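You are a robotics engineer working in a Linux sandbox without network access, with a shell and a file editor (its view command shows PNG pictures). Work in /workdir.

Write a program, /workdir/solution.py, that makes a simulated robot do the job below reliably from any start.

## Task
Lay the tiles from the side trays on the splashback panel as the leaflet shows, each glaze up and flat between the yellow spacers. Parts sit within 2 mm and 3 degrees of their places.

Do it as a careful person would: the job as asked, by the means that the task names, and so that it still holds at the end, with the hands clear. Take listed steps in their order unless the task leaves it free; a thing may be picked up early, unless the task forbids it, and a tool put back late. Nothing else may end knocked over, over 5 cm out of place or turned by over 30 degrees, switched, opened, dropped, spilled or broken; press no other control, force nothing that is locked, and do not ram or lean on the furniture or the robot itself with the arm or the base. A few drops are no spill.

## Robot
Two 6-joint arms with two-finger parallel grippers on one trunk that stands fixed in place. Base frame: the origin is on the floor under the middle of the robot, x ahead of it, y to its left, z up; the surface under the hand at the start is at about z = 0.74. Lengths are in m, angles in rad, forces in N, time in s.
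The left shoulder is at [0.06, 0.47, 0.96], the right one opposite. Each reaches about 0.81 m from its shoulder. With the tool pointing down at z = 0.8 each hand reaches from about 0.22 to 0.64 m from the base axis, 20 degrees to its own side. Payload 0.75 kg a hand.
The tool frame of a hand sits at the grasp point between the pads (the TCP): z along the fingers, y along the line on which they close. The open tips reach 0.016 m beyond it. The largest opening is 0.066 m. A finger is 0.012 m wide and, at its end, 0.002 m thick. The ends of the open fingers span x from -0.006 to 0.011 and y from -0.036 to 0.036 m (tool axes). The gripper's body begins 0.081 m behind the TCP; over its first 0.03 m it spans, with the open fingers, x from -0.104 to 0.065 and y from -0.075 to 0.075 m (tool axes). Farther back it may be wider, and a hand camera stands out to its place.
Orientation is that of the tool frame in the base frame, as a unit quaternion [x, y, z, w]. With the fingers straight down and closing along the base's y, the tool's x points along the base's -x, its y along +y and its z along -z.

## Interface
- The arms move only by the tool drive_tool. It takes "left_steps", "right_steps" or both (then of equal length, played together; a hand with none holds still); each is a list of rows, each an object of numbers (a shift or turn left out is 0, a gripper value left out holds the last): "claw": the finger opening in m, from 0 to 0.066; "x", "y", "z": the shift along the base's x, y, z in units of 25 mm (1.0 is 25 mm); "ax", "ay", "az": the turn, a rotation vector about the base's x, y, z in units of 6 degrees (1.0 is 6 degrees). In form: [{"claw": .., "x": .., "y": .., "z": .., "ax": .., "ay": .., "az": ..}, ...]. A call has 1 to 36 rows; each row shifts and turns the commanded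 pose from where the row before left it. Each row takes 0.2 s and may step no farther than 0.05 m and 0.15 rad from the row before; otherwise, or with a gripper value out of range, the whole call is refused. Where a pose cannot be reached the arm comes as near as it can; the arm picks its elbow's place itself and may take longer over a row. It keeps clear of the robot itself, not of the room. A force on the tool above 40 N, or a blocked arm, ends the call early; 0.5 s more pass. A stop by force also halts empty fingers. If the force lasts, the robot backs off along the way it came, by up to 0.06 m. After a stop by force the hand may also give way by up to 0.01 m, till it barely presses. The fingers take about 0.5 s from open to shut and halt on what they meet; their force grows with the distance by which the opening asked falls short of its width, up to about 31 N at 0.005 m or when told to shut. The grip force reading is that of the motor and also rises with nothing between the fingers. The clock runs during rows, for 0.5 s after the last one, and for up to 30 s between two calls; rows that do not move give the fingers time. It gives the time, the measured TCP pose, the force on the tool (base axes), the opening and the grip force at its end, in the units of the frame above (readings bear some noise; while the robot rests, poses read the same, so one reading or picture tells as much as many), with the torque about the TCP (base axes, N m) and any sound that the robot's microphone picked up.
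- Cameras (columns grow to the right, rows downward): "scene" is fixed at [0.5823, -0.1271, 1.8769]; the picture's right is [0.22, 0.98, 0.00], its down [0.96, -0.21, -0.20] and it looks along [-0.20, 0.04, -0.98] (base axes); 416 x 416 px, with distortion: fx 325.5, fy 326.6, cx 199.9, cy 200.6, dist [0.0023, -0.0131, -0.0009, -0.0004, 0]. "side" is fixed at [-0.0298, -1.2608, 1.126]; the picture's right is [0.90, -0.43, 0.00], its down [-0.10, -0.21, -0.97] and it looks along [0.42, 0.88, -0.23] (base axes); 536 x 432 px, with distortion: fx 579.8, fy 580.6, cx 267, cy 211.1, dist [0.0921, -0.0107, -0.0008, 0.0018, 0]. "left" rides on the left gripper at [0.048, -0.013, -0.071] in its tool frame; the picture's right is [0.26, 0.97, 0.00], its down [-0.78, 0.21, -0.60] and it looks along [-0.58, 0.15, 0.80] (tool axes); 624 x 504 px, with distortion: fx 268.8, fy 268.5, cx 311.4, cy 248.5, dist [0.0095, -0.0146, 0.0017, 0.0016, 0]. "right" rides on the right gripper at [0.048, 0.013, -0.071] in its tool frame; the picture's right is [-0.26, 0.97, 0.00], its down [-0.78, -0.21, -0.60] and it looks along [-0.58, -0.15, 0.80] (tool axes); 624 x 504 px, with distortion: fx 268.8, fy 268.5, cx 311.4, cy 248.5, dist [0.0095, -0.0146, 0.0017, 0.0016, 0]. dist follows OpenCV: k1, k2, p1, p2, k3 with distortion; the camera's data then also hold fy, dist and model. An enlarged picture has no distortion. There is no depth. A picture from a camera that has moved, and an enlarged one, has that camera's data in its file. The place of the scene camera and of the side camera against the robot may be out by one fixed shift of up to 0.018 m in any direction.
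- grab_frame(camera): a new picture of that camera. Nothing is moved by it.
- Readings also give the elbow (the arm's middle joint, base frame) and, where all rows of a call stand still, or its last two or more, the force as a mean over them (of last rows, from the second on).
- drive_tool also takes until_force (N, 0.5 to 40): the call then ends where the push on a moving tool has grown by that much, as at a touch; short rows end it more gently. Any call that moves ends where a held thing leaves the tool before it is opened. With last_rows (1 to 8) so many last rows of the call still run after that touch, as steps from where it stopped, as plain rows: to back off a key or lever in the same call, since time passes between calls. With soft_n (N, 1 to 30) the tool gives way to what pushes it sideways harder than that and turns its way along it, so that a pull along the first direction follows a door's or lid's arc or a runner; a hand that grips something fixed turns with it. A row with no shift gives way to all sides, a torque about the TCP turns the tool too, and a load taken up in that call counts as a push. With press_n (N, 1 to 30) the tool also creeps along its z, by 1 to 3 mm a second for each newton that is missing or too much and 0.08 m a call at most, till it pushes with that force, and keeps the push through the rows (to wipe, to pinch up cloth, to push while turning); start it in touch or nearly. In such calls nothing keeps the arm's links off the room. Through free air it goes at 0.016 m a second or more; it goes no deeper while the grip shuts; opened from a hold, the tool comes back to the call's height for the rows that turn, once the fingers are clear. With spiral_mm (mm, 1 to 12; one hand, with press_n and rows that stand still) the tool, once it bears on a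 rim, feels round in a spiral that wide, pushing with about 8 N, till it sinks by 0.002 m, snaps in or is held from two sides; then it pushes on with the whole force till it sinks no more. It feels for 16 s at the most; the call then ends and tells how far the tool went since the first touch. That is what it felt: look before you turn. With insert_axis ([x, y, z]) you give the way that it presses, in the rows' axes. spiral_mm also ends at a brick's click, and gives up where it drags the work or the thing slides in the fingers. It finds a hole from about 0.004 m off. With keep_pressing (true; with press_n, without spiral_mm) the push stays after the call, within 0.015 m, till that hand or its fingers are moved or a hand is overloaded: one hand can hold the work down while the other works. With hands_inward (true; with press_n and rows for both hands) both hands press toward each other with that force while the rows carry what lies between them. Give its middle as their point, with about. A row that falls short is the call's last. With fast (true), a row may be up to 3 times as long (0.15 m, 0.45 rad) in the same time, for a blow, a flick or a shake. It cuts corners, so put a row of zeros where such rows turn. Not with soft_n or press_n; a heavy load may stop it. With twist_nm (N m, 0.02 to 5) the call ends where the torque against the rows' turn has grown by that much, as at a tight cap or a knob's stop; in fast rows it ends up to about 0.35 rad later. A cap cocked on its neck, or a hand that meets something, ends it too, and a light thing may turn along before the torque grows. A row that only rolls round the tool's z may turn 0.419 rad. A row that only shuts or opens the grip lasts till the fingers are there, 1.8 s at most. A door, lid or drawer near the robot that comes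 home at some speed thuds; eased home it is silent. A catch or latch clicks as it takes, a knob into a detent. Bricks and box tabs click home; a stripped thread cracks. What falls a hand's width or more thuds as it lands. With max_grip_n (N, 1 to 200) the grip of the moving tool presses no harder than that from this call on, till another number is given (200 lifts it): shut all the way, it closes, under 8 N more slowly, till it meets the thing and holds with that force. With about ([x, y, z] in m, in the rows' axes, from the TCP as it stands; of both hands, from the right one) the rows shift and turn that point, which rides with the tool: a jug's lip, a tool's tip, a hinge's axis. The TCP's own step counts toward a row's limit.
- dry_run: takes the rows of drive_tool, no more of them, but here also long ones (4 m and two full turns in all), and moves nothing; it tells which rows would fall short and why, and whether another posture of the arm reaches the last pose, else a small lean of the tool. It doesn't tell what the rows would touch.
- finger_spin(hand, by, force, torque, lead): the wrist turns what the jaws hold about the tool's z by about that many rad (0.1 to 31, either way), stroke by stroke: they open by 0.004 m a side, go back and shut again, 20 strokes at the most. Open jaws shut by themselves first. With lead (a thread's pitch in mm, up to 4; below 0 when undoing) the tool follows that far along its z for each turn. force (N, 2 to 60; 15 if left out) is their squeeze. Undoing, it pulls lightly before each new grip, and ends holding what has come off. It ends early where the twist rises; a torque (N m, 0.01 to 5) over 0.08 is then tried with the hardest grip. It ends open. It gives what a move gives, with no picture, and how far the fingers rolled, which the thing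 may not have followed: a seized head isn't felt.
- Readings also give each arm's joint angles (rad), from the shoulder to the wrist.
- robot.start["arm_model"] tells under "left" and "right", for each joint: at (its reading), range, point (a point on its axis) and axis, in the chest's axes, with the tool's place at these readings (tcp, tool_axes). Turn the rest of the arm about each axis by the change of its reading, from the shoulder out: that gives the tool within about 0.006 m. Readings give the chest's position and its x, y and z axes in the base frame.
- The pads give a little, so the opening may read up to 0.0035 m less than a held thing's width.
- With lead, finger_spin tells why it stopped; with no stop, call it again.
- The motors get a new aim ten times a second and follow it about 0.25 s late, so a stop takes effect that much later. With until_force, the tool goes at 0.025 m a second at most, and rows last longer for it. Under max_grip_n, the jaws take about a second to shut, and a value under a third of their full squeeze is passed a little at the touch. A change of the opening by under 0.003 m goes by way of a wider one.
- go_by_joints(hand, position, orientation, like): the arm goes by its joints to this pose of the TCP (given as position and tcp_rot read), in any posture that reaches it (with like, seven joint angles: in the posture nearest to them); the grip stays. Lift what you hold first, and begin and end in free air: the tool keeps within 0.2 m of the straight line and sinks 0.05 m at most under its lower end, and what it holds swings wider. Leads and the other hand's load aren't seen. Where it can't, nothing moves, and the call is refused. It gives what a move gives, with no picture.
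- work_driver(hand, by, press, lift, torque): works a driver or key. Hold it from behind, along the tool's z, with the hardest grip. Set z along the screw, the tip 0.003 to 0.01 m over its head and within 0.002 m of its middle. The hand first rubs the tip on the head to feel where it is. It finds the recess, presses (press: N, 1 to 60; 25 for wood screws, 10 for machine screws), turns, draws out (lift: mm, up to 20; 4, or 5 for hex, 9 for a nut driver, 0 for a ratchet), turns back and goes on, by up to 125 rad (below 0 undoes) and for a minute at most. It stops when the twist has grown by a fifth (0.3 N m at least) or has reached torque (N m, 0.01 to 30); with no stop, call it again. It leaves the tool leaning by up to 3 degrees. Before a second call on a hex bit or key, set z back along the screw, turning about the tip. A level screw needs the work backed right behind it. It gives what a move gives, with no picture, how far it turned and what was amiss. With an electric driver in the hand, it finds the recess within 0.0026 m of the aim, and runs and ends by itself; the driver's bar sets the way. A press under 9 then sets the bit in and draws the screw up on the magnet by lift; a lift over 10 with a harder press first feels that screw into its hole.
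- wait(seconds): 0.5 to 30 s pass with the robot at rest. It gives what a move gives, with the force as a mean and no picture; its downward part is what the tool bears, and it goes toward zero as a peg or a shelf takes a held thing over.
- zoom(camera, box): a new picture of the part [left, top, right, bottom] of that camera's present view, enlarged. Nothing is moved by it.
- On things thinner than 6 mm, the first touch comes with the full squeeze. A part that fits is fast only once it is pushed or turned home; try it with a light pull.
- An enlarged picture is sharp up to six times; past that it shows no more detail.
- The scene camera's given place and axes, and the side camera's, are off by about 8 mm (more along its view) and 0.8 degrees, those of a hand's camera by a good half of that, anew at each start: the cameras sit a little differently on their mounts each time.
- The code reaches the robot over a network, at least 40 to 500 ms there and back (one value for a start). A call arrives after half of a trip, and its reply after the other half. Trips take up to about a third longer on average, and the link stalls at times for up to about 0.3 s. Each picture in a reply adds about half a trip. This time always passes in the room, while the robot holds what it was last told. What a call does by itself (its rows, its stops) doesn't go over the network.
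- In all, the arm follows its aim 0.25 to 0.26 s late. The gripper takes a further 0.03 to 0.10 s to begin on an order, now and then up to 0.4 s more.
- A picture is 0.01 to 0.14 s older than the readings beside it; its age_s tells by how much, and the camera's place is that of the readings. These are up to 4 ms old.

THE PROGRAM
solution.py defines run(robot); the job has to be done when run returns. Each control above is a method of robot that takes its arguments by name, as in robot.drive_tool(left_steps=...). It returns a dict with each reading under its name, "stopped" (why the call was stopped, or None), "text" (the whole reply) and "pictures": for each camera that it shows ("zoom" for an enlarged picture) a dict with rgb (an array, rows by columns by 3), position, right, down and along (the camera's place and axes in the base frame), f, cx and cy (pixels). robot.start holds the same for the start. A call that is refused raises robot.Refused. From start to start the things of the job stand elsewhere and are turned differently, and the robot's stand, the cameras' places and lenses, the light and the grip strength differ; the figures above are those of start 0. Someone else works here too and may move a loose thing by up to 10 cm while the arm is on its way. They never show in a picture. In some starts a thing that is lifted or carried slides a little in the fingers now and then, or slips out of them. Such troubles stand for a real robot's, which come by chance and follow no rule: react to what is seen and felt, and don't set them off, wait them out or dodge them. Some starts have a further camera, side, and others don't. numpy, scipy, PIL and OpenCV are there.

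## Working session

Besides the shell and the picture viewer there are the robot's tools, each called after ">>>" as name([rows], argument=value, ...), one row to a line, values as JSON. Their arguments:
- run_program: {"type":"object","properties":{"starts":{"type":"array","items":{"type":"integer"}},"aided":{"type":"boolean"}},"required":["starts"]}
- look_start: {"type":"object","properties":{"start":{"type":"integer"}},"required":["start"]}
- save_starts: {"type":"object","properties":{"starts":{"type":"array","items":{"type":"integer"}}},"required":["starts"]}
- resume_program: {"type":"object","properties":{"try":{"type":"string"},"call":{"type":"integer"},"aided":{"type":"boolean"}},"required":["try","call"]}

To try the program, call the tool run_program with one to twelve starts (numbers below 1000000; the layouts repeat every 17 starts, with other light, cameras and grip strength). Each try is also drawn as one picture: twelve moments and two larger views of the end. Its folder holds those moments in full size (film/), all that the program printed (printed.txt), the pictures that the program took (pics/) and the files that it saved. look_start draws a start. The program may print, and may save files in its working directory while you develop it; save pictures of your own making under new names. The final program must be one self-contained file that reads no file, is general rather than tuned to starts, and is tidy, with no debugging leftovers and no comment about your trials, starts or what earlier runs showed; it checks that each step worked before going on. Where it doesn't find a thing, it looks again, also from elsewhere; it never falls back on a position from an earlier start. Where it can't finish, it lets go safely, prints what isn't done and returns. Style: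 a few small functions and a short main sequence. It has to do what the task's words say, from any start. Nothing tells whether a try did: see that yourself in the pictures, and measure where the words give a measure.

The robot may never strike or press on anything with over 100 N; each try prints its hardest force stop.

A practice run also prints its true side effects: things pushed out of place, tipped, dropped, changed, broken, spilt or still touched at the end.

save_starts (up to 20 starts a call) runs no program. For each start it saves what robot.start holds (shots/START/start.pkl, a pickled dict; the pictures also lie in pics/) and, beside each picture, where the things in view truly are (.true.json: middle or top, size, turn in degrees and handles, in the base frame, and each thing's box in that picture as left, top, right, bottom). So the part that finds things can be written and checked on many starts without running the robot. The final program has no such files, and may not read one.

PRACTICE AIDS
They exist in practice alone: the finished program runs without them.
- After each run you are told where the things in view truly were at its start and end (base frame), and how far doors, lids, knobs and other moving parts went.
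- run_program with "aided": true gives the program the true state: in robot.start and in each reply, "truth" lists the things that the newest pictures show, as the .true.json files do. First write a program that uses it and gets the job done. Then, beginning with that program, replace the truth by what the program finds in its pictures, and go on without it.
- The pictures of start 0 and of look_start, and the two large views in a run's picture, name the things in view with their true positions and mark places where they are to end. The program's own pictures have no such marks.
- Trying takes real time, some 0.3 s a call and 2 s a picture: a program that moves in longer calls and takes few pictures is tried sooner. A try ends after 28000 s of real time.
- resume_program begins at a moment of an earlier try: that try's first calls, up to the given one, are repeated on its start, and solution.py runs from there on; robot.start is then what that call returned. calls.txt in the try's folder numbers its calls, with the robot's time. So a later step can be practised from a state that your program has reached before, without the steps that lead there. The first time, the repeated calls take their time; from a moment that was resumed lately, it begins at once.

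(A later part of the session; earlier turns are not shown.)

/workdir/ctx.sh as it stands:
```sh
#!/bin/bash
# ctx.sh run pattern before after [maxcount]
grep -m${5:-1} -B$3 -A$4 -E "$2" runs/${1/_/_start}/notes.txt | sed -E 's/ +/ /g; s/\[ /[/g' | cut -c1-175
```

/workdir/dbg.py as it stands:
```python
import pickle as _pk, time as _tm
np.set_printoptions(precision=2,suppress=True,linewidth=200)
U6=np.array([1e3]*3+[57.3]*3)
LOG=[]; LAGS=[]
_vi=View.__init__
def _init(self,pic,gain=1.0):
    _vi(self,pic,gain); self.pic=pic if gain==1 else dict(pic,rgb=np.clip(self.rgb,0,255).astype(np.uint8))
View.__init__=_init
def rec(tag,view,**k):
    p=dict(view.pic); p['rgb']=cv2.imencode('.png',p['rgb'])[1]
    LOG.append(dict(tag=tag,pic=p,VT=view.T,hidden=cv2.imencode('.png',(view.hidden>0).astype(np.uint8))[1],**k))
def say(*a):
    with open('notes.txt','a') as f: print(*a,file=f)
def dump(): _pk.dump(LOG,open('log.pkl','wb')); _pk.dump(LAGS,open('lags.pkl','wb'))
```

>>> run_program(starts=[96,98,99,102,105,97])

```text
start 96: the program ran to its end; ended at 1494 s after 862 calls; force stops 0; side effects: none; picture: runs/037_start96/film.png
truly, at the start (base frame, m): small black tile middle [0.614, 0.365, 0.749], turned -72.0 degrees; small black tile middle [0.544, 0.344, 0.749], turned -73.0 degrees; small black tile middle [0.455, 0.325, 0.749], turned -71.0 degrees; small blue tile middle [0.593, 0.433, 0.749], turned -76.0 degrees; small blue tile middle [0.524, 0.413, 0.749], turned -74.0 degrees; small blue tile middle [0.456, 0.392, 0.749], turned -73.0 degrees; small white tile middle [0.54, -0.502, 0.749], turned -109.0 degrees; small white tile middle [0.471, -0.478, 0.749], turned -110.0 degrees; small white tile middle [0.404, -0.456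, 0.749], turned -111.0 degrees; small white tile middle [0.336, -0.432, 0.749], turned -112.0 degrees; small white tile middle [0.562, -0.434, 0.749], turned -106.0 degrees; small white tile middle [0.493, -0.41, 0.749], turned -110.0 degrees; small white tile middle [0.428, -0.388, 0.749], turned -107.0 degrees; small white tile middle [0.359, -0.364, 0.749], turned -111.0 degrees; small white tile middle [0.585, -0.368, 0.749], turned -108.0 degrees; small white tile middle [0.519, -0.327, 0.749], turned -106.0 degrees
truly, at the end (base frame, m): small black tile middle [0.495, 0.015, 0.766], turned 0.0 degrees; small black tile middle [0.496, -0.087, 0.766], turned -90.0 degrees; small black tile middle [0.496, -0.191, 0.766], turned -90.0 degrees; small blue tile middle [0.496, -0.035, 0.766], turned -90.0 degrees; small blue tile middle [0.495, 0.068, 0.766], turned 0.0 degrees; small blue tile middle [0.496, -0.138, 0.766], turned -90.0 degrees; small white tile middle [0.547, -0.138, 0.766], turned -180.0 degrees; small white tile middle [0.444, -0.035, 0.766], turned -180.0 degrees; small white tile middle [0.444, -0.138, 0.766], turned -180.0 degrees; small white tile middle [0.444, -0.191, 0.766], turned -90.0 degrees; small white tile middle [0.547, -0.087, 0.766], turned 180.0 degrees; small white tile middle [0.547, -0.035, 0.766], turned -90.0 degrees; small white tile middle [0.444, 0.015, 0.766], turned 0.0 degrees; small white tile middle [0.444, -0.087, 0.766], turned -180.0 degrees; small white tile middle [0.547, 0.015, 0.766], turned -90.0 degrees; small white tile middle [0.547, 0.068, 0.766], turned -180.0 degrees
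c0 r0 r0 -0 r0 e0 r0 o0 e0 -0 e0 o0 a0 e0 e0 o0 c0 o0
laid 18

start 98: the program ran to its end; ended at 1683 s after 899 calls; force stops 0; side effects: none; picture: runs/037_start98/film.png
truly, at the start (base frame, m): small black tile middle [0.577, 0.309, 0.749], turned -95.0 degrees; small black tile middle [0.505, 0.317, 0.749], turned -96.0 degrees; small black tile middle [0.433, 0.324, 0.749], turned -96.0 degrees; small blue tile middle [0.584, 0.38, 0.749], turned -99.0 degrees; small blue tile middle [0.512, 0.388, 0.749], turned -97.0 degrees; small blue tile middle [0.442, 0.395, 0.749], turned -95.0 degrees; small white tile middle [0.598, -0.468, 0.749], turned 149.0 degrees; small white tile middle [0.519, -0.476, 0.749], turned -76.0 degrees; small white tile middle [0.451, -0.495, 0.749], turned -77.0 degrees; small white tile middle [0.381, -0.513, 0.749], turned -78.0 degrees; small white tile middle [0.57, -0.388, 0.749], turned -72.0 degrees; small white tile middle [0.5, -0.407, 0.749], turned -76.0 degrees; small white tile middle [0.432, -0.425, 0.749], turned -73.0 degrees; small white tile middle [0.363, -0.444, 0.749], turned -77.0 degrees; small white tile middle [0.552, -0.321, 0.749], turned -74.0 degrees; small white tile middle [0.482, -0.339, 0.749], turned -74.0 degrees
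truly, at the end (base frame, m): small black tile middle [0.496, 0.015, 0.766], turned -90.0 degrees; small black tile middle [0.496, -0.087, 0.766], turned -90.0 degrees; small black tile middle [0.495, -0.191, 0.766], turned -90.0 degrees; small blue tile middle [0.496, -0.035, 0.766], turned -90.0 degrees; small blue tile middle [0.495, 0.067, 0.766], turned 0.0 degrees; small blue tile middle [0.496, -0.138, 0.766], turned 0.0 degrees; small white tile middle [0.548, 0.015, 0.766], turned -180.0 degrees; small white tile middle [0.547, -0.087, 0.766], turned 180.0 degrees; small white tile middle [0.444, 0.015, 0.766], turned 180.0 degrees; small white tile middle [0.444, -0.087, 0.766], turned 0.0 degrees; small white tile middle [0.547, -0.035, 0.766], turned 180.0 degrees; small white tile middle [0.548, -0.138, 0.766], turned -90.0 degrees; small white tile middle [0.444, -0.035, 0.766], turned 0.0 degrees; small white tile middle [0.444, -0.138, 0.766], turned -90.0 degrees; small white tile middle [0.547, 0.068, 0.766], turned -90.0 degrees; small white tile middle [0.547, -0.191, 0.766], turned 0.0 degrees
r0 r0 e0 r0 r0 e0 r0 -0 a0 c0 r0 -0 r0 a0 e0 r0 e0 r0
laid 18

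start 99: the program ran to its end; ended at 2020 s after 1003 calls; force stops 0; side effects: none; picture: runs/037_start99/film.png
truly, at the start (base frame, m): small black tile middle [0.532, 0.296, 0.749], turned -80.0 degrees; small black tile middle [0.464, 0.273, 0.749], turned -11.0 degrees; small black tile middle [0.389, 0.274, 0.749], turned -81.0 degrees; small blue tile middle [0.52, 0.367, 0.749], turned -84.0 degrees; small blue tile middle [0.449, 0.356, 0.749], turned -82.0 degrees; small blue tile middle [0.38, 0.345, 0.749], turned -80.0 degrees; small white tile middle [0.581, -0.523, 0.749], turned -99.0 degrees; small white tile middle [0.509, -0.512, 0.749], turned -99.0 degrees; small white tile middle [0.439, -0.503, 0.749], turned -100.0 degrees; small white tile middle [0.368, -0.492, 0.749], turned -101.0 degrees; small white tile middle [0.59, -0.451, 0.749], turned -95.0 degrees; small white tile middle [0.518, -0.441, 0.749], turned -99.0 degrees; small white tile middle [0.449, -0.431, 0.749], turned -96.0 degrees; small white tile middle [0.378, -0.421, 0.749], turned -100.0 degrees; small white tile middle [0.6, -0.382, 0.749], turned -97.0 degrees; small white tile middle [0.529, -0.372, 0.749], turned -97.0 degrees
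truly, at the end (base frame, m): small black tile middle [0.496, -0.241, 0.766], turned -90.0 degrees; small black tile middle [0.496, -0.034, 0.766], turned -90.0 degrees; small black tile middle [0.496, -0.137, 0.766], turned -90.0 degrees; small blue tile middle [0.496, 0.017, 0.766], turned 0.0 degrees; small blue tile middle [0.496, -0.085, 0.766], turned 180.0 degrees; small blue tile middle [0.496, -0.188, 0.766], turned 0.0 degrees; small white tile middle [0.547, -0.085, 0.766], turned 180.0 degrees; small white tile middle [0.547, -0.241, 0.766], turned -90.0 degrees; small white tile middle [0.444, -0.034, 0.766], turned -90.0 degrees; small white tile middle [0.444, -0.085, 0.766], turned 180.0 degrees; small white tile middle [0.547, -0.034, 0.766], turned -90.0 degrees; small white tile middle [0.547, -0.188, 0.766], turned 0.0 degrees; small white tile middle [0.445, 0.018, 0.766], turned -180.0 degrees; small white tile middle [0.444, -0.137, 0.766], turned 180.0 degrees; small white tile middle [0.547, 0.018, 0.766], turned 0.0 degrees; small white tile middle [0.546, -0.137, 0.766], turned -90.0 degrees
r0 r1 e1 c0 r0 o0 e0 o1 r0 a0 e0 -0 r0 c1 e0 r0 -0 -0
laid 18

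start 102: the program ran to its end; ended at 1813 s after 911 calls; force stops 0; side effects: none; picture: runs/037_start102/film.png
truly, at the start (base frame, m): small black tile middle [0.517, 0.326, 0.749], turned -76.0 degrees; small black tile middle [0.446, 0.31, 0.749], turned -77.0 degrees; small black tile middle [0.376, 0.293, 0.749], turned -77.0 degrees; small blue tile middle [0.5, 0.395, 0.749], turned -80.0 degrees; small blue tile middle [0.43, 0.379, 0.749], turned -78.0 degrees; small blue tile middle [0.361, 0.363, 0.749], turned -76.0 degrees; small white tile middle [0.621, -0.477, 0.749], turned -77.0 degrees; small white tile middle [0.55, -0.495, 0.749], turned -77.0 degrees; small white tile middle [0.482, -0.512, 0.749], turned -79.0 degrees; small white tile middle [0.411, -0.528, 0.749], turned -79.0 degrees; small white tile middle [0.603, -0.408, 0.749], turned -74.0 degrees; small white tile middle [0.533, -0.425, 0.749], turned -77.0 degrees; small white tile middle [0.465, -0.441, 0.749], turned -75.0 degrees; small white tile middle [0.395, -0.458, 0.749], turned -78.0 degrees; small white tile middle [0.587, -0.34, 0.749], turned -76.0 degrees; small white tile middle [0.517, -0.356, 0.749], turned -75.0 degrees
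truly, at the end (base frame, m): small black tile middle [0.496, 0.015, 0.766], turned 0.0 degrees; small black tile middle [0.496, -0.087, 0.766], turned 0.0 degrees; small black tile middle [0.496, -0.191, 0.766], turned -90.0 degrees; small blue tile middle [0.496, -0.035, 0.766], turned 180.0 degrees; small blue tile middle [0.496, 0.068, 0.766], turned 0.0 degrees; small blue tile middle [0.495, -0.138, 0.766], turned -90.0 degrees; small white tile middle [0.548, -0.036, 0.766], turned -90.0 degrees; small white tile middle [0.547, 0.067, 0.766], turned -90.0 degrees; small white tile middle [0.444, -0.035, 0.766], turned 0.0 degrees; small white tile middle [0.444, 0.068, 0.766], turned 0.0 degrees; small white tile middle [0.547, -0.086, 0.766], turned -90.0 degrees; small white tile middle [0.547, -0.19, 0.766], turned -90.0 degrees; small white tile middle [0.444, 0.015, 0.766], turned 0.0 degrees; small white tile middle [0.444, -0.191, 0.766], turned 0.0 degrees; small white tile middle [0.547, 0.015, 0.766], turned -90.0 degrees; small white tile middle [0.548, -0.138, 0.766], turned -90.0 degrees
r0 a0 r0 r0 c0 -0 e0 e0 c1 e0 r0 o0 r0 r0 r0 r0 c0 a0
laid 18

start 105: the program ran to its end; ended at 1560 s after 888 calls; force stops 1, the hardest at 40 N; side effects: none; picture: runs/037_start105/film.png
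truly, at the start (base frame, m): small black tile middle [0.576, 0.302, 0.749], turned -88.0 degrees; small black tile middle [0.503, 0.301, 0.749], turned -89.0 degrees; small black tile middle [0.431, 0.299, 0.749], turned -89.0 degrees; small blue tile middle [0.574, 0.373, 0.749], turned -92.0 degrees; small blue tile middle [0.502, 0.372, 0.749], turned -90.0 degrees; small blue tile middle [0.431, 0.37, 0.749], turned -88.0 degrees; small white tile middle [0.553, -0.532, 0.749], turned -109.0 degrees; small white tile middle [0.484, -0.51, 0.749], turned -109.0 degrees; small white tile middle [0.417, -0.488, 0.749], turned -111.0 degrees; small white tile middle [0.349, -0.464, 0.749], turned -111.0 degrees; small white tile middle [0.575, -0.464, 0.749], turned -106.0 degrees; small white tile middle [0.506, -0.441, 0.749], turned -109.0 degrees; small white tile middle [0.44, -0.419, 0.749], turned -107.0 degrees; small white tile middle [0.371, -0.396, 0.749], turned -110.0 degrees; small white tile middle [0.614, -0.391, 0.749], turned 81.0 degrees; small white tile middle [0.529, -0.375, 0.749], turned -107.0 degrees
truly, at the end (base frame, m): small black tile middle [0.496, 0.015, 0.766], turned 0.0 degrees; small black tile middle [0.496, -0.087, 0.766], turned -90.0 degrees; small black tile middle [0.495, -0.19, 0.766], turned 180.0 degrees; small blue tile middle [0.495, -0.036, 0.766], turned -90.0 degrees; small blue tile middle [0.496, 0.067, 0.766], turned 0.0 degrees; small blue tile middle [0.496, -0.139, 0.766], turned -90.0 degrees; small white tile middle [0.548, -0.086, 0.766], turned 0.0 degrees; small white tile middle [0.547, -0.191, 0.766], turned 0.0 degrees; small white tile middle [0.444, -0.087, 0.766], turned -180.0 degrees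; small white tile middle [0.444, -0.138, 0.766], turned -180.0 degrees; small white tile middle [0.547, 0.067, 0.766], turned 180.0 degrees; small white tile middle [0.547, -0.138, 0.766], turned 0.0 degrees; small white tile middle [0.444, -0.035, 0.766], turned -90.0 degrees; small white tile middle [0.444, -0.191, 0.766], turned -180.0 degrees; small white tile middle [0.547, -0.035, 0.766], turned 90.0 degrees; small white tile middle [0.547, 0.016, 0.766], turned -180.0 degrees
e0 a0 r0 r0 e0 e0 c1 o0 e0 e0 e1 r1 o0 r0 e0 o0 r1 -0
laid 18

start 97: the program ran to its end; ended at 1869 s after 1014 calls; force stops 0; side effects: none; picture: runs/037_start97/film.png
truly, at the start (base frame, m): small black tile middle [0.57, 0.319, 0.749], turned -80.0 degrees; small black tile middle [0.498, 0.308, 0.749], turned -81.0 degrees; small black tile middle [0.427, 0.297, 0.749], turned -82.0 degrees; small blue tile middle [0.558, 0.389, 0.749], turned -84.0 degrees; small blue tile middle [0.487, 0.379, 0.749], turned -82.0 degrees; small blue tile middle [0.418, 0.368, 0.749], turned -81.0 degrees; small white tile middle [0.593, -0.481, 0.749], turned 176.0 degrees; small white tile middle [0.504, -0.477, 0.749], turned -81.0 degrees; small white tile middle [0.434, -0.489, 0.749], turned -83.0 degrees; small white tile middle [0.363, -0.5, 0.749], turned -84.0 degrees; small white tile middle [0.563, -0.394, 0.749], turned -78.0 degrees; small white tile middle [0.491, -0.406, 0.749], turned -82.0 degrees; small white tile middle [0.422, -0.418, 0.749], turned -79.0 degrees; small white tile middle [0.351, -0.429, 0.749], turned -83.0 degrees; small white tile middle [0.551, -0.325, 0.749], turned -80.0 degrees; small white tile middle [0.48, -0.337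, 0.749], turned -80.0 degrees
truly, at the end (base frame, m): small black tile middle [0.496, 0.015, 0.766], turned 0.0 degrees; small black tile middle [0.496, -0.087, 0.766], turned -180.0 degrees; small black tile middle [0.495, -0.191, 0.766], turned -90.0 degrees; small blue tile middle [0.496, -0.035, 0.766], turned -90.0 degrees; small blue tile middle [0.495, 0.068, 0.766], turned -90.0 degrees; small blue tile middle [0.495, -0.138, 0.766], turned 0.0 degrees; small white tile middle [0.444, 0.067, 0.766], turned -180.0 degrees; small white tile middle [0.547, 0.067, 0.766], turned -90.0 degrees; small white tile middle [0.444, -0.087, 0.766], turned 0.0 degrees; small white tile middle [0.444, -0.138, 0.766], turned 180.0 degrees; small white tile middle [0.547, -0.035, 0.766], turned 0.0 degrees; small white tile middle [0.547, -0.087, 0.766], turned 0.0 degrees; small white tile middle [0.547, -0.191, 0.766], turned -90.0 degrees; small white tile middle [0.444, -0.035, 0.766], turned 0.0 degrees; small white tile middle [0.548, 0.015, 0.766], turned -90.0 degrees; small white tile middle [0.444, -0.191, 0.766], turned -180.0 degrees
e0 e0 e0 a0 r1 r0 e0 c0 c0 r0 c0 e0 r0 e0 r0 -0 -0 -0
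laid 18
```

```bash
cd /workdir; for k in DROPPED ASIDE STROKE STEEP " turn " NOGRIP; do echo "$k $(cat runs/037*/notes.txt | grep -c "$k")"; done; grep -H -E "TROUBLE|sab trouble|STROKE|stroked|NOGRIP" runs/037*/notes.txt | sed -E 's/ +/ /g; s/\[ /[/g; s/runs.037_start//; s/.notes.txt//' | cut -c1-140; grep -h -A4 ASIDE runs/037*/notes.txt | grep -E "ASIDE|reached|held|TROUB" | sed -E 's/ +/ /g; s/\[ /[/g' | awk '/ASIDE/{printf "\n%s",$0;next} /held/{printf " | held %s depth %s",$2,$(NF-1);next} {printf " |%s",$0}' | cut -c1-150
```

```text
DROPPED 86
ASIDE 11
STROKE 6
STEEP 10
 turn  6
NOGRIP 0
102:STROKE left 10 [373.3 289.21 771. ] [-63.74 -12.75 0. ] [-0.34 0.22 -0.39] [-1.3, 1.4, 5.1]
102: stroked [3.27 -2.16 7.22] [7.5, -6.6, -6.0]
102:TROUBLE the fingers did not close on a tile 905.7
102:sab trouble no black tile can be brought to its place
105:TROUBLE the fingers did not close on a tile 608.3
105:sab trouble stopped in row 7 (left hand): the held thing left the tool; the commanded pose is now the measured one
105:TROUBLE stopped in row 8 (left hand): the held thing left the tool; the commanded pose is now the measured one 972.7
105:TROUBLE a stray tile was not made out 1072.7
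105:sab trouble stopped in row 4 (right hand): the held thing left the tool; the commanded pose is now the measured one
105:sab trouble stopped in row 9 (right hand): the held thing left the tool; the commanded pose is now the measured one
105:TROUBLE stopped in row 4 (right hand): the held thing left the tool; the commanded pose is now the measured one 1470.1
96:sab trouble stopped in row 7 (left hand): the held thing left the tool; the commanded pose is now the measured one
96:sab trouble stopped in row 8 (left hand): the held thing left the tool; the commanded pose is now the measured one
96:sab trouble stopped in row 7 (right hand): the held thing left the tool; the commanded pose is now the measured one
96:sab trouble no white tile can be brought to its place
97:STROKE right 10 [554.03 -205.8 777. ] [-25. -60. 0.] [-0.47 -1.36 -0.47] [2.3, 0.9, 4.0]
97: stroked [1.86 1.47 5.26] [12.5, 6.7, -5.7]
97:STROKE right 10 [526.54 -266.8 771. ] [20.55 -61.66 0. ] [-0.15 0. 0.31] [0.9, 0.9, 4.0]
97: stroked [-1.32 0.01 -2.99] [-2.5, 0.0, 1.7]
97:TROUBLE a tile is not where it was 568.5
98:STROKE right 10 [525.3 -195.93 777. ] [-8.06 -64.5 0. ] [0.12 0.12 0.94] [1.5, 1.9, 4.1]
98: stroked [2.19 0.9 5.17] [15.8, 6.9, -6.1]
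98:STROKE right 10 [444.78 -196.79 777. ] [-18.52 -62.3 0. ] [0.39 -0.98 -0.55] [2.0, 1.1, 5.5]
98: stroked [1.54 2.48 6.83] [11.0, 6.8, -6.4]
99:TROUBLE stopped in row 10 (right hand): the held thing left the tool; the commanded pose is now the measured one 271.6
99:TROUBLE a tile slipped out of the fingers 386.9
99:sab trouble a tile was lost from sight
99:sab trouble stopped in row 4 (left hand): the held thing left the tool; the commanded pose is now the measured one
99:TROUBLE stopped in row 10 (left hand): the held thing left the tool; the commanded pose is now the measured one 806.9
99:TROUBLE stopped in row 4 (right hand): the held thing left the tool; the commanded pose is now the measured one 1512.4
99:STROKE right 10 [415.12 -125.42 777. ] [-64.73 5.88 0. ] [-0.4 -0.45 0.24] [1.4, 0.7, 4.6]
99: stroked [2.05 1.1 6.36] [9.0, 9.2, -6.2]

ASIDE -2.8 [0 4] | reached [-0.82 0.8 -1.34] | held 1.00 depth 6.5 | held 0.97 depth 6.5
ASIDE -3.5 [0 9] | reached [-0.81 0.76 -1.13] | held 0.96 depth 6.7
ASIDE 3.5 [7 0] | reached [-2.31 -0.16 0.35] | held 1.00 depth 5.5 | held 0.99 depth 5.5
ASIDE 3.5 [12 0] | reached [0.03 0.8 0.97]
ASIDE -3.5 [0 12] | reached [-0.18 -0.85 0.63] | held 0.99 depth 4.1 | held 1.00 depth 4.0
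ASIDE -3.5 [0 7] | reached [0.72 1.09 4.5 ] | reached [1.52 0.65 4.43]
ASIDE -0.7 [0 1] | reached [-0.88 -0.51 -0.11] | held 1.00 depth 5.2 | held 0.96 depth 5.2
ASIDE -3.5 [0 12] | reached [0.04 -1.19 1.12] | held 1.00 depth 3.8
ASIDE -3.5 [0 10] | reached [0.74 -0.88 1. ] | held 0.98 depth 4.7 | held 0.96 depth 4.8
ASIDE -2.8 [0 4] | reached [-0.84 -0.11 -0.87] | held 1.00 depth 6.1 | held 0.96 depth 6.0
ASIDE -3.5 [0 8] | reached [-0.9 -1.2 -0.44] | held 1.00 depth 5.5 | held 1.00 depth 5.5
```

```bash
cd /workdir; ./ctx.sh 037_102 "no black tile" 6 8; echo; ./ctx.sh 037_96 "no white tile" 3 8; echo;  ./ctx.sh 037_102 "did not close" 12 12; echo; ./ctx.sh 037_105 "did not close" 12 4
```

```text
 held 0.99 0.00 [-0.04 0.08 0.06 -0.03 0. 0. ] depth 5.1 0.0469
 lay z 12.0 roll 0 panel 0.94 [1. 0.88 109. ] [-0.7 0.87 0.68 -0.01 -0.12 0.23] aside 0.96 above 0.7 [1.5, 0.9, 3.6] 0.915
 held 1.00 0.00 [-0.03 0.01 0.11 -0.03 -0.11 0. ] depth 5.1 0.0469
 lay z 3.2 roll 0 panel 0.95 [1. 0.9 109. ] [0.11 -0.74 -0.88 -0.13 -0.1 -0.23] aside 0.83 above -0.8 [-1.5, -1.6, 4.6] 0.935
 laid 0.85 0.85 panel 0.87 [1. 0.74 81. ] [0.19 -0.4 -0.45 -0.09 0.25 0.34] blue
RESULT (1, 1) rim 0 True log 226 245
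sab trouble no black tile can be brought to its place
survey 7 bla*0.377,0.317(0.61 0.43 1.02) unshown []
MOVE (1, 0) black left stage [377. 317. 12.] lean 18 back 1 t 1213.8
 examine 0 1.00 [0.96 -0.66 0.52 2.83 -0.7 0.56]
 on panel [-41. 509.53 -16.48 2.9 -0.38 13.12]
MOVE (1, 0) black left stage [378.08 316.56 12.56] lean 18 back 1 t 1227.0
 spot 1.00 [-0.13 -0.99 -0.12 -1.34 -0.23 -0.47] 0.40
 pick 0.92 [0.54 0.96 -0.6 0.95 -0.41 0.19] black [21. 24. 23.] [40. 37. 30.] [56. 61. 58.] [0.5, -2.3, 4.4]
 pick 0.86 [0.13 0.49 0.28 0.34 -0.23 0.24] black [18. 21. 20.] [41. 37. 31.] [60. 65. 62.] [-0.5, -0.7, 4.8]

 lay z 3.3 roll 0 panel 0.94 [0.99 0.9 83. ] [-0.43 -0.67 -0.23 -0.2 0.05 0.25] aside 0.77 above -0.1 [1.2, 0.8, 3.5] 0.848
 laid 0.93 0.93 panel 0.94 [1. 0.88 98. ] [-0.16 -0.48 -0.1 -0.02 -0.12 0.14] white
RESULT (0, 1) corner 0 True log 330 346
sab trouble no white tile can be brought to its place
survey 1 whi*0.345,-0.414(0.45 1.01 1.00) unshown []
MOVE (0, 0) white right direct [345. -414.5 66. ] lean 18 back 1 t 1440.5
 examine 0 0.97 [-9.33 0.52 0.53 1.33 2.44 2.61]
 on panel [-82.9 -214.59 -16.47 -0.22 2.94 68.4 ]
MOVE (0, 0) white right direct [340.73 -422.81 -21.38] lean 18 back 1 t 1452.0
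 spot 1.00 [2.62 0.85 0.47 2.1 -1.1 0.24] 0.68
 pick 0.99 [-1.76 -1.62 -0.28 -0.19 0.99 -0.13] white [62. 75. 79.] [47. 49. 46.] [155. 175. 178.] [0.9, 1.9, 3.8]
 pick 0.85 [-1.24 -0.37 -0.94 0.01 0.17 0.05] white [62. 74. 81.] [48. 50. 47.] [166. 188. 191.] [-5.4, 0.4, 2.9]

STROKE left 10 [373.3 289.21 771. ] [-63.74 -12.75 0. ] [-0.34 0.22 -0.39] [-1.3, 1.4, 5.1]
 stroked [3.27 -2.16 7.22] [7.5, -6.6, -6.0]
STEEP 38 39 white 15 [329.18 280.39 -168.7 ]
survey 9 whi*0.329,0.280(-1.00 0.43 1.00) unshown []
MOVE (1, 2) black left stage [329.18 280.39 11.31] lean 18 back 1 t 874.1
 examine 0 0.91 [27.57 1.71 23.38 0.88 -3.27 0.93]
 on panel [-62.91 480.22 6.38 1.21 -3.17 12.8 ]
MOVE (1, 2) black left stage [355.87 287.47 12.23] lean 18 back 1 t 888.4
 spot 0.82 [0.72 -0.71 4.43 0.43 -1.31 0.09] 0.59
 pick 0.80 [-1.77 -0.98 6.52 0.15 -1.59 -0.21] black [28. 33. 31.] [58. 58. 44.] [65. 70. 68.] [1.3, -2.4, 5.0]
 pick 0.83 [-1.23 -0.16 3.99 -0.07 -0.96 0.02] black [25. 30. 29.] [61. 62. 48.] [66. 72. 69.] [-0.3, 0.0, 4.2]
 pick 0.86 [-0.27 0.14 1.16 0.04 -0.12 0.11] black [22. 27. 25.] [56. 57. 44.] [60. 65. 63.] [0.5, -1.3, 4.4]
TROUBLE the fingers did not close on a tile 905.7
STEEP 38 39 white 15 [329.06 280.2 -167.92]
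survey 9 whi*0.356,0.287(-1.00 0.43 1.02) unshown []
MOVE (1, 2) black left stage [355.87 287.47 -77.74] lean 18 back 1 t 912.7
 spot 0.93 [-4.74 -0.56 -8. -0.79 3.23 0.59] 1.29
 wide 0 0.60 0.98 [1.62 2.98 -6.62 -2.37 -1.96 -0.47]
 pick 0.98 [-1.37 -3.27 6.54 2.37 1.96 0.47] black [19. 24. 31.] [87. 82. 68.] [66. 71. 70.] [-1.0, 0.4, 4.7]
 pick 0.97 [2.81 0.32 1.71 -0.2 -0.23 -0.2 ] black [20. 27. 35.] [89. 84. 69.] [60. 65. 63.] [1.3, -0.1, 5.0]
 pick 0.98 [0.17 0.49 -0.59 -0.07 -0.43 -0.27] black [20. 27. 33.] [95. 90. 75.] [63. 68. 66.] [1.9, -0.7, 5.1]
 held 0.98 0.00 [-0.11 -0.03 -0.05 0.1 -0.13 -0. ] depth 5.8 0.0469
MOVE (1, 2) black right direct [358.1 0. 0. ] lean 18 back 1 t 955.5
 spot 0.88 [-0.89 -1.45 0.54 -0.07 0.63 0.09] 0.23
 pick 0.98 [0.38 -0.13 0.86 0.32 0.13 0.15] black [30. 48. 45.] [56. 64. 57.] [54. 68. 73.] [-1.7, -1.9, 5.3]

 examine 0 1.00 [0.83 0.26 0.02 -0.37 -1.01 -1.09]
 on panel [178.67 497.05 -16.98 -0.37 -1.01 -1.13]
MOVE (1, 4) black left direct [589.33 280.26 -1.09] lean 30 back -0 t 593.4
 spot 0.96 [-6.68 -3.91 9.56 0.27 0.34 0.37] 0.10
 wide 0 0.67 0.67 [-0.66 -0.46 -2.31 0.12 0.5 -0.13]
 wide 1 0.67 0.96 [-2.32 -0.49 -2.23 0.16 0.39 0.15]
 pick 0.96 [2.31 0.49 2.25 -0.16 -0.39 -0.15] bare [49. 45. 35.] [48. 43. 35.] [61. 65. 61.] [-0.9, -0.3, 3.5]
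ASIDE 3.5 [12 0]
 wide 0 0.63 0.75 [2.89 1.16 -3. -0.51 -0.78 -0.99]
 wide 1 0.63 0.99 [-0.48 0.15 -2. 0.09 -0.16 0.25]
 pick 0.99 [0.48 -0.15 2. -0.09 0.16 -0.25] bare [39. 36. 28.] [37. 34. 26.] [57. 62. 58.] [-0.3, -0.3, 4.0]
 reached [0.03 0.8 0.97]
TROUBLE the fingers did not close on a tile 608.3
survey 12 bla*0.589,0.280(0.65 0.33 1.02) unshown []
MOVE (1, 4) black left direct [589.33 280.26 -91.09] lean 26 back -0 t 615.5
 spot 1.00 [-1.96 -0.86 -4.67 -1.18 2. 3.24] 2.91
 pick 0.99 [0.42 -0.37 0.22 0.29 0. 0.01] black [22. 24. 23.] [70. 64. 53.] [54. 58. 56.] [3.7, -0.8, 3.9]
```

```bash
cd /workdir; cp -r src src_037; ls; wc -l src/*; cat mk.sh final.sh
```

```text
__pycache__
a.py
bare.pkl
bare2.pkl
col.pkl
col2.pkl
ctx.sh
dbg.py
dev.py
e1.py
e2.py
e3.py
e3lib.py
e4.py
e5.py
e6.py
e7.py
ed.py
ends.py
final.sh
fing.py
geo.py
held.pkl
held2.pkl
ix.py
m.py
mk.sh
mont.py
mounts.pkl
o1.txt
o2.txt
old_tiles.py
p1.py
p2.py
p3.py
p4.py
pics
res.sh
runs
sab.py
sab2.py
sab3.py
sab4.py
sab5.py
sab6.py
scan.py
sh2.py
shots
show.py
solution.py
solution_029dev.py
src
src_013
src_015
src_017
src_020
src_022
src_022b
src_027
src_032
src_035
src_037
start0
t1.py
t10.py
t11.py
t12.py
t13.py
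t14.py
t15.py
t16.py
t17.py
t18.py
t19.py
t2.py
t20.py
t21.py
t22.py
t22b.py
t22c.py
t23.py
t23b.py
t24.py
t25.py
t26.py
t27.py
t28.py
t29.py
t3.py
t30.py
t31.py
t32.py
t33.py
t34.py
t35.py
t36.py
t37.py
t38.py
t39.py
t4.py
t40.py
t41.py
t42.py
t43.py
t44.py
t45.py
t46.py
t47.py
t48.py
t49.py
t5.py
t50.py
t51.py
t52.py
t53.py
t54.py
t55.py
t56.py
t57.py
t6.py
t7.py
t8.py
t9.py
t9b.py
t_fing.py
t_fit.py
t_geo.py
t_geo2.py
t_panel.py
t_pitch.py
t_prof.py
t_tiles.py
t_z.py
tr.py
v
x0.py
x1.py
   65 src/a_base.py
  123 src/b_view.py
  144 src/c_panel.py
  213 src/d_tiles.py
  275 src/e_arm.py
  213 src/f_site.py
  143 src/g_plan.py
  425 src/h_job.py
 1601 total
#!/bin/bash
cd /workdir; cat src/[a-y]_*.py dbg.py $@ > solution.py; python3 -m py_compile solution.py
#!/bin/bash
cd /workdir; cat src/[a-y]_*.py | grep -v '#DBG$' | sed 's/^#REL//' > ${1:-solution.py}; python3 -m py_compile ${1:-solution.py}
```

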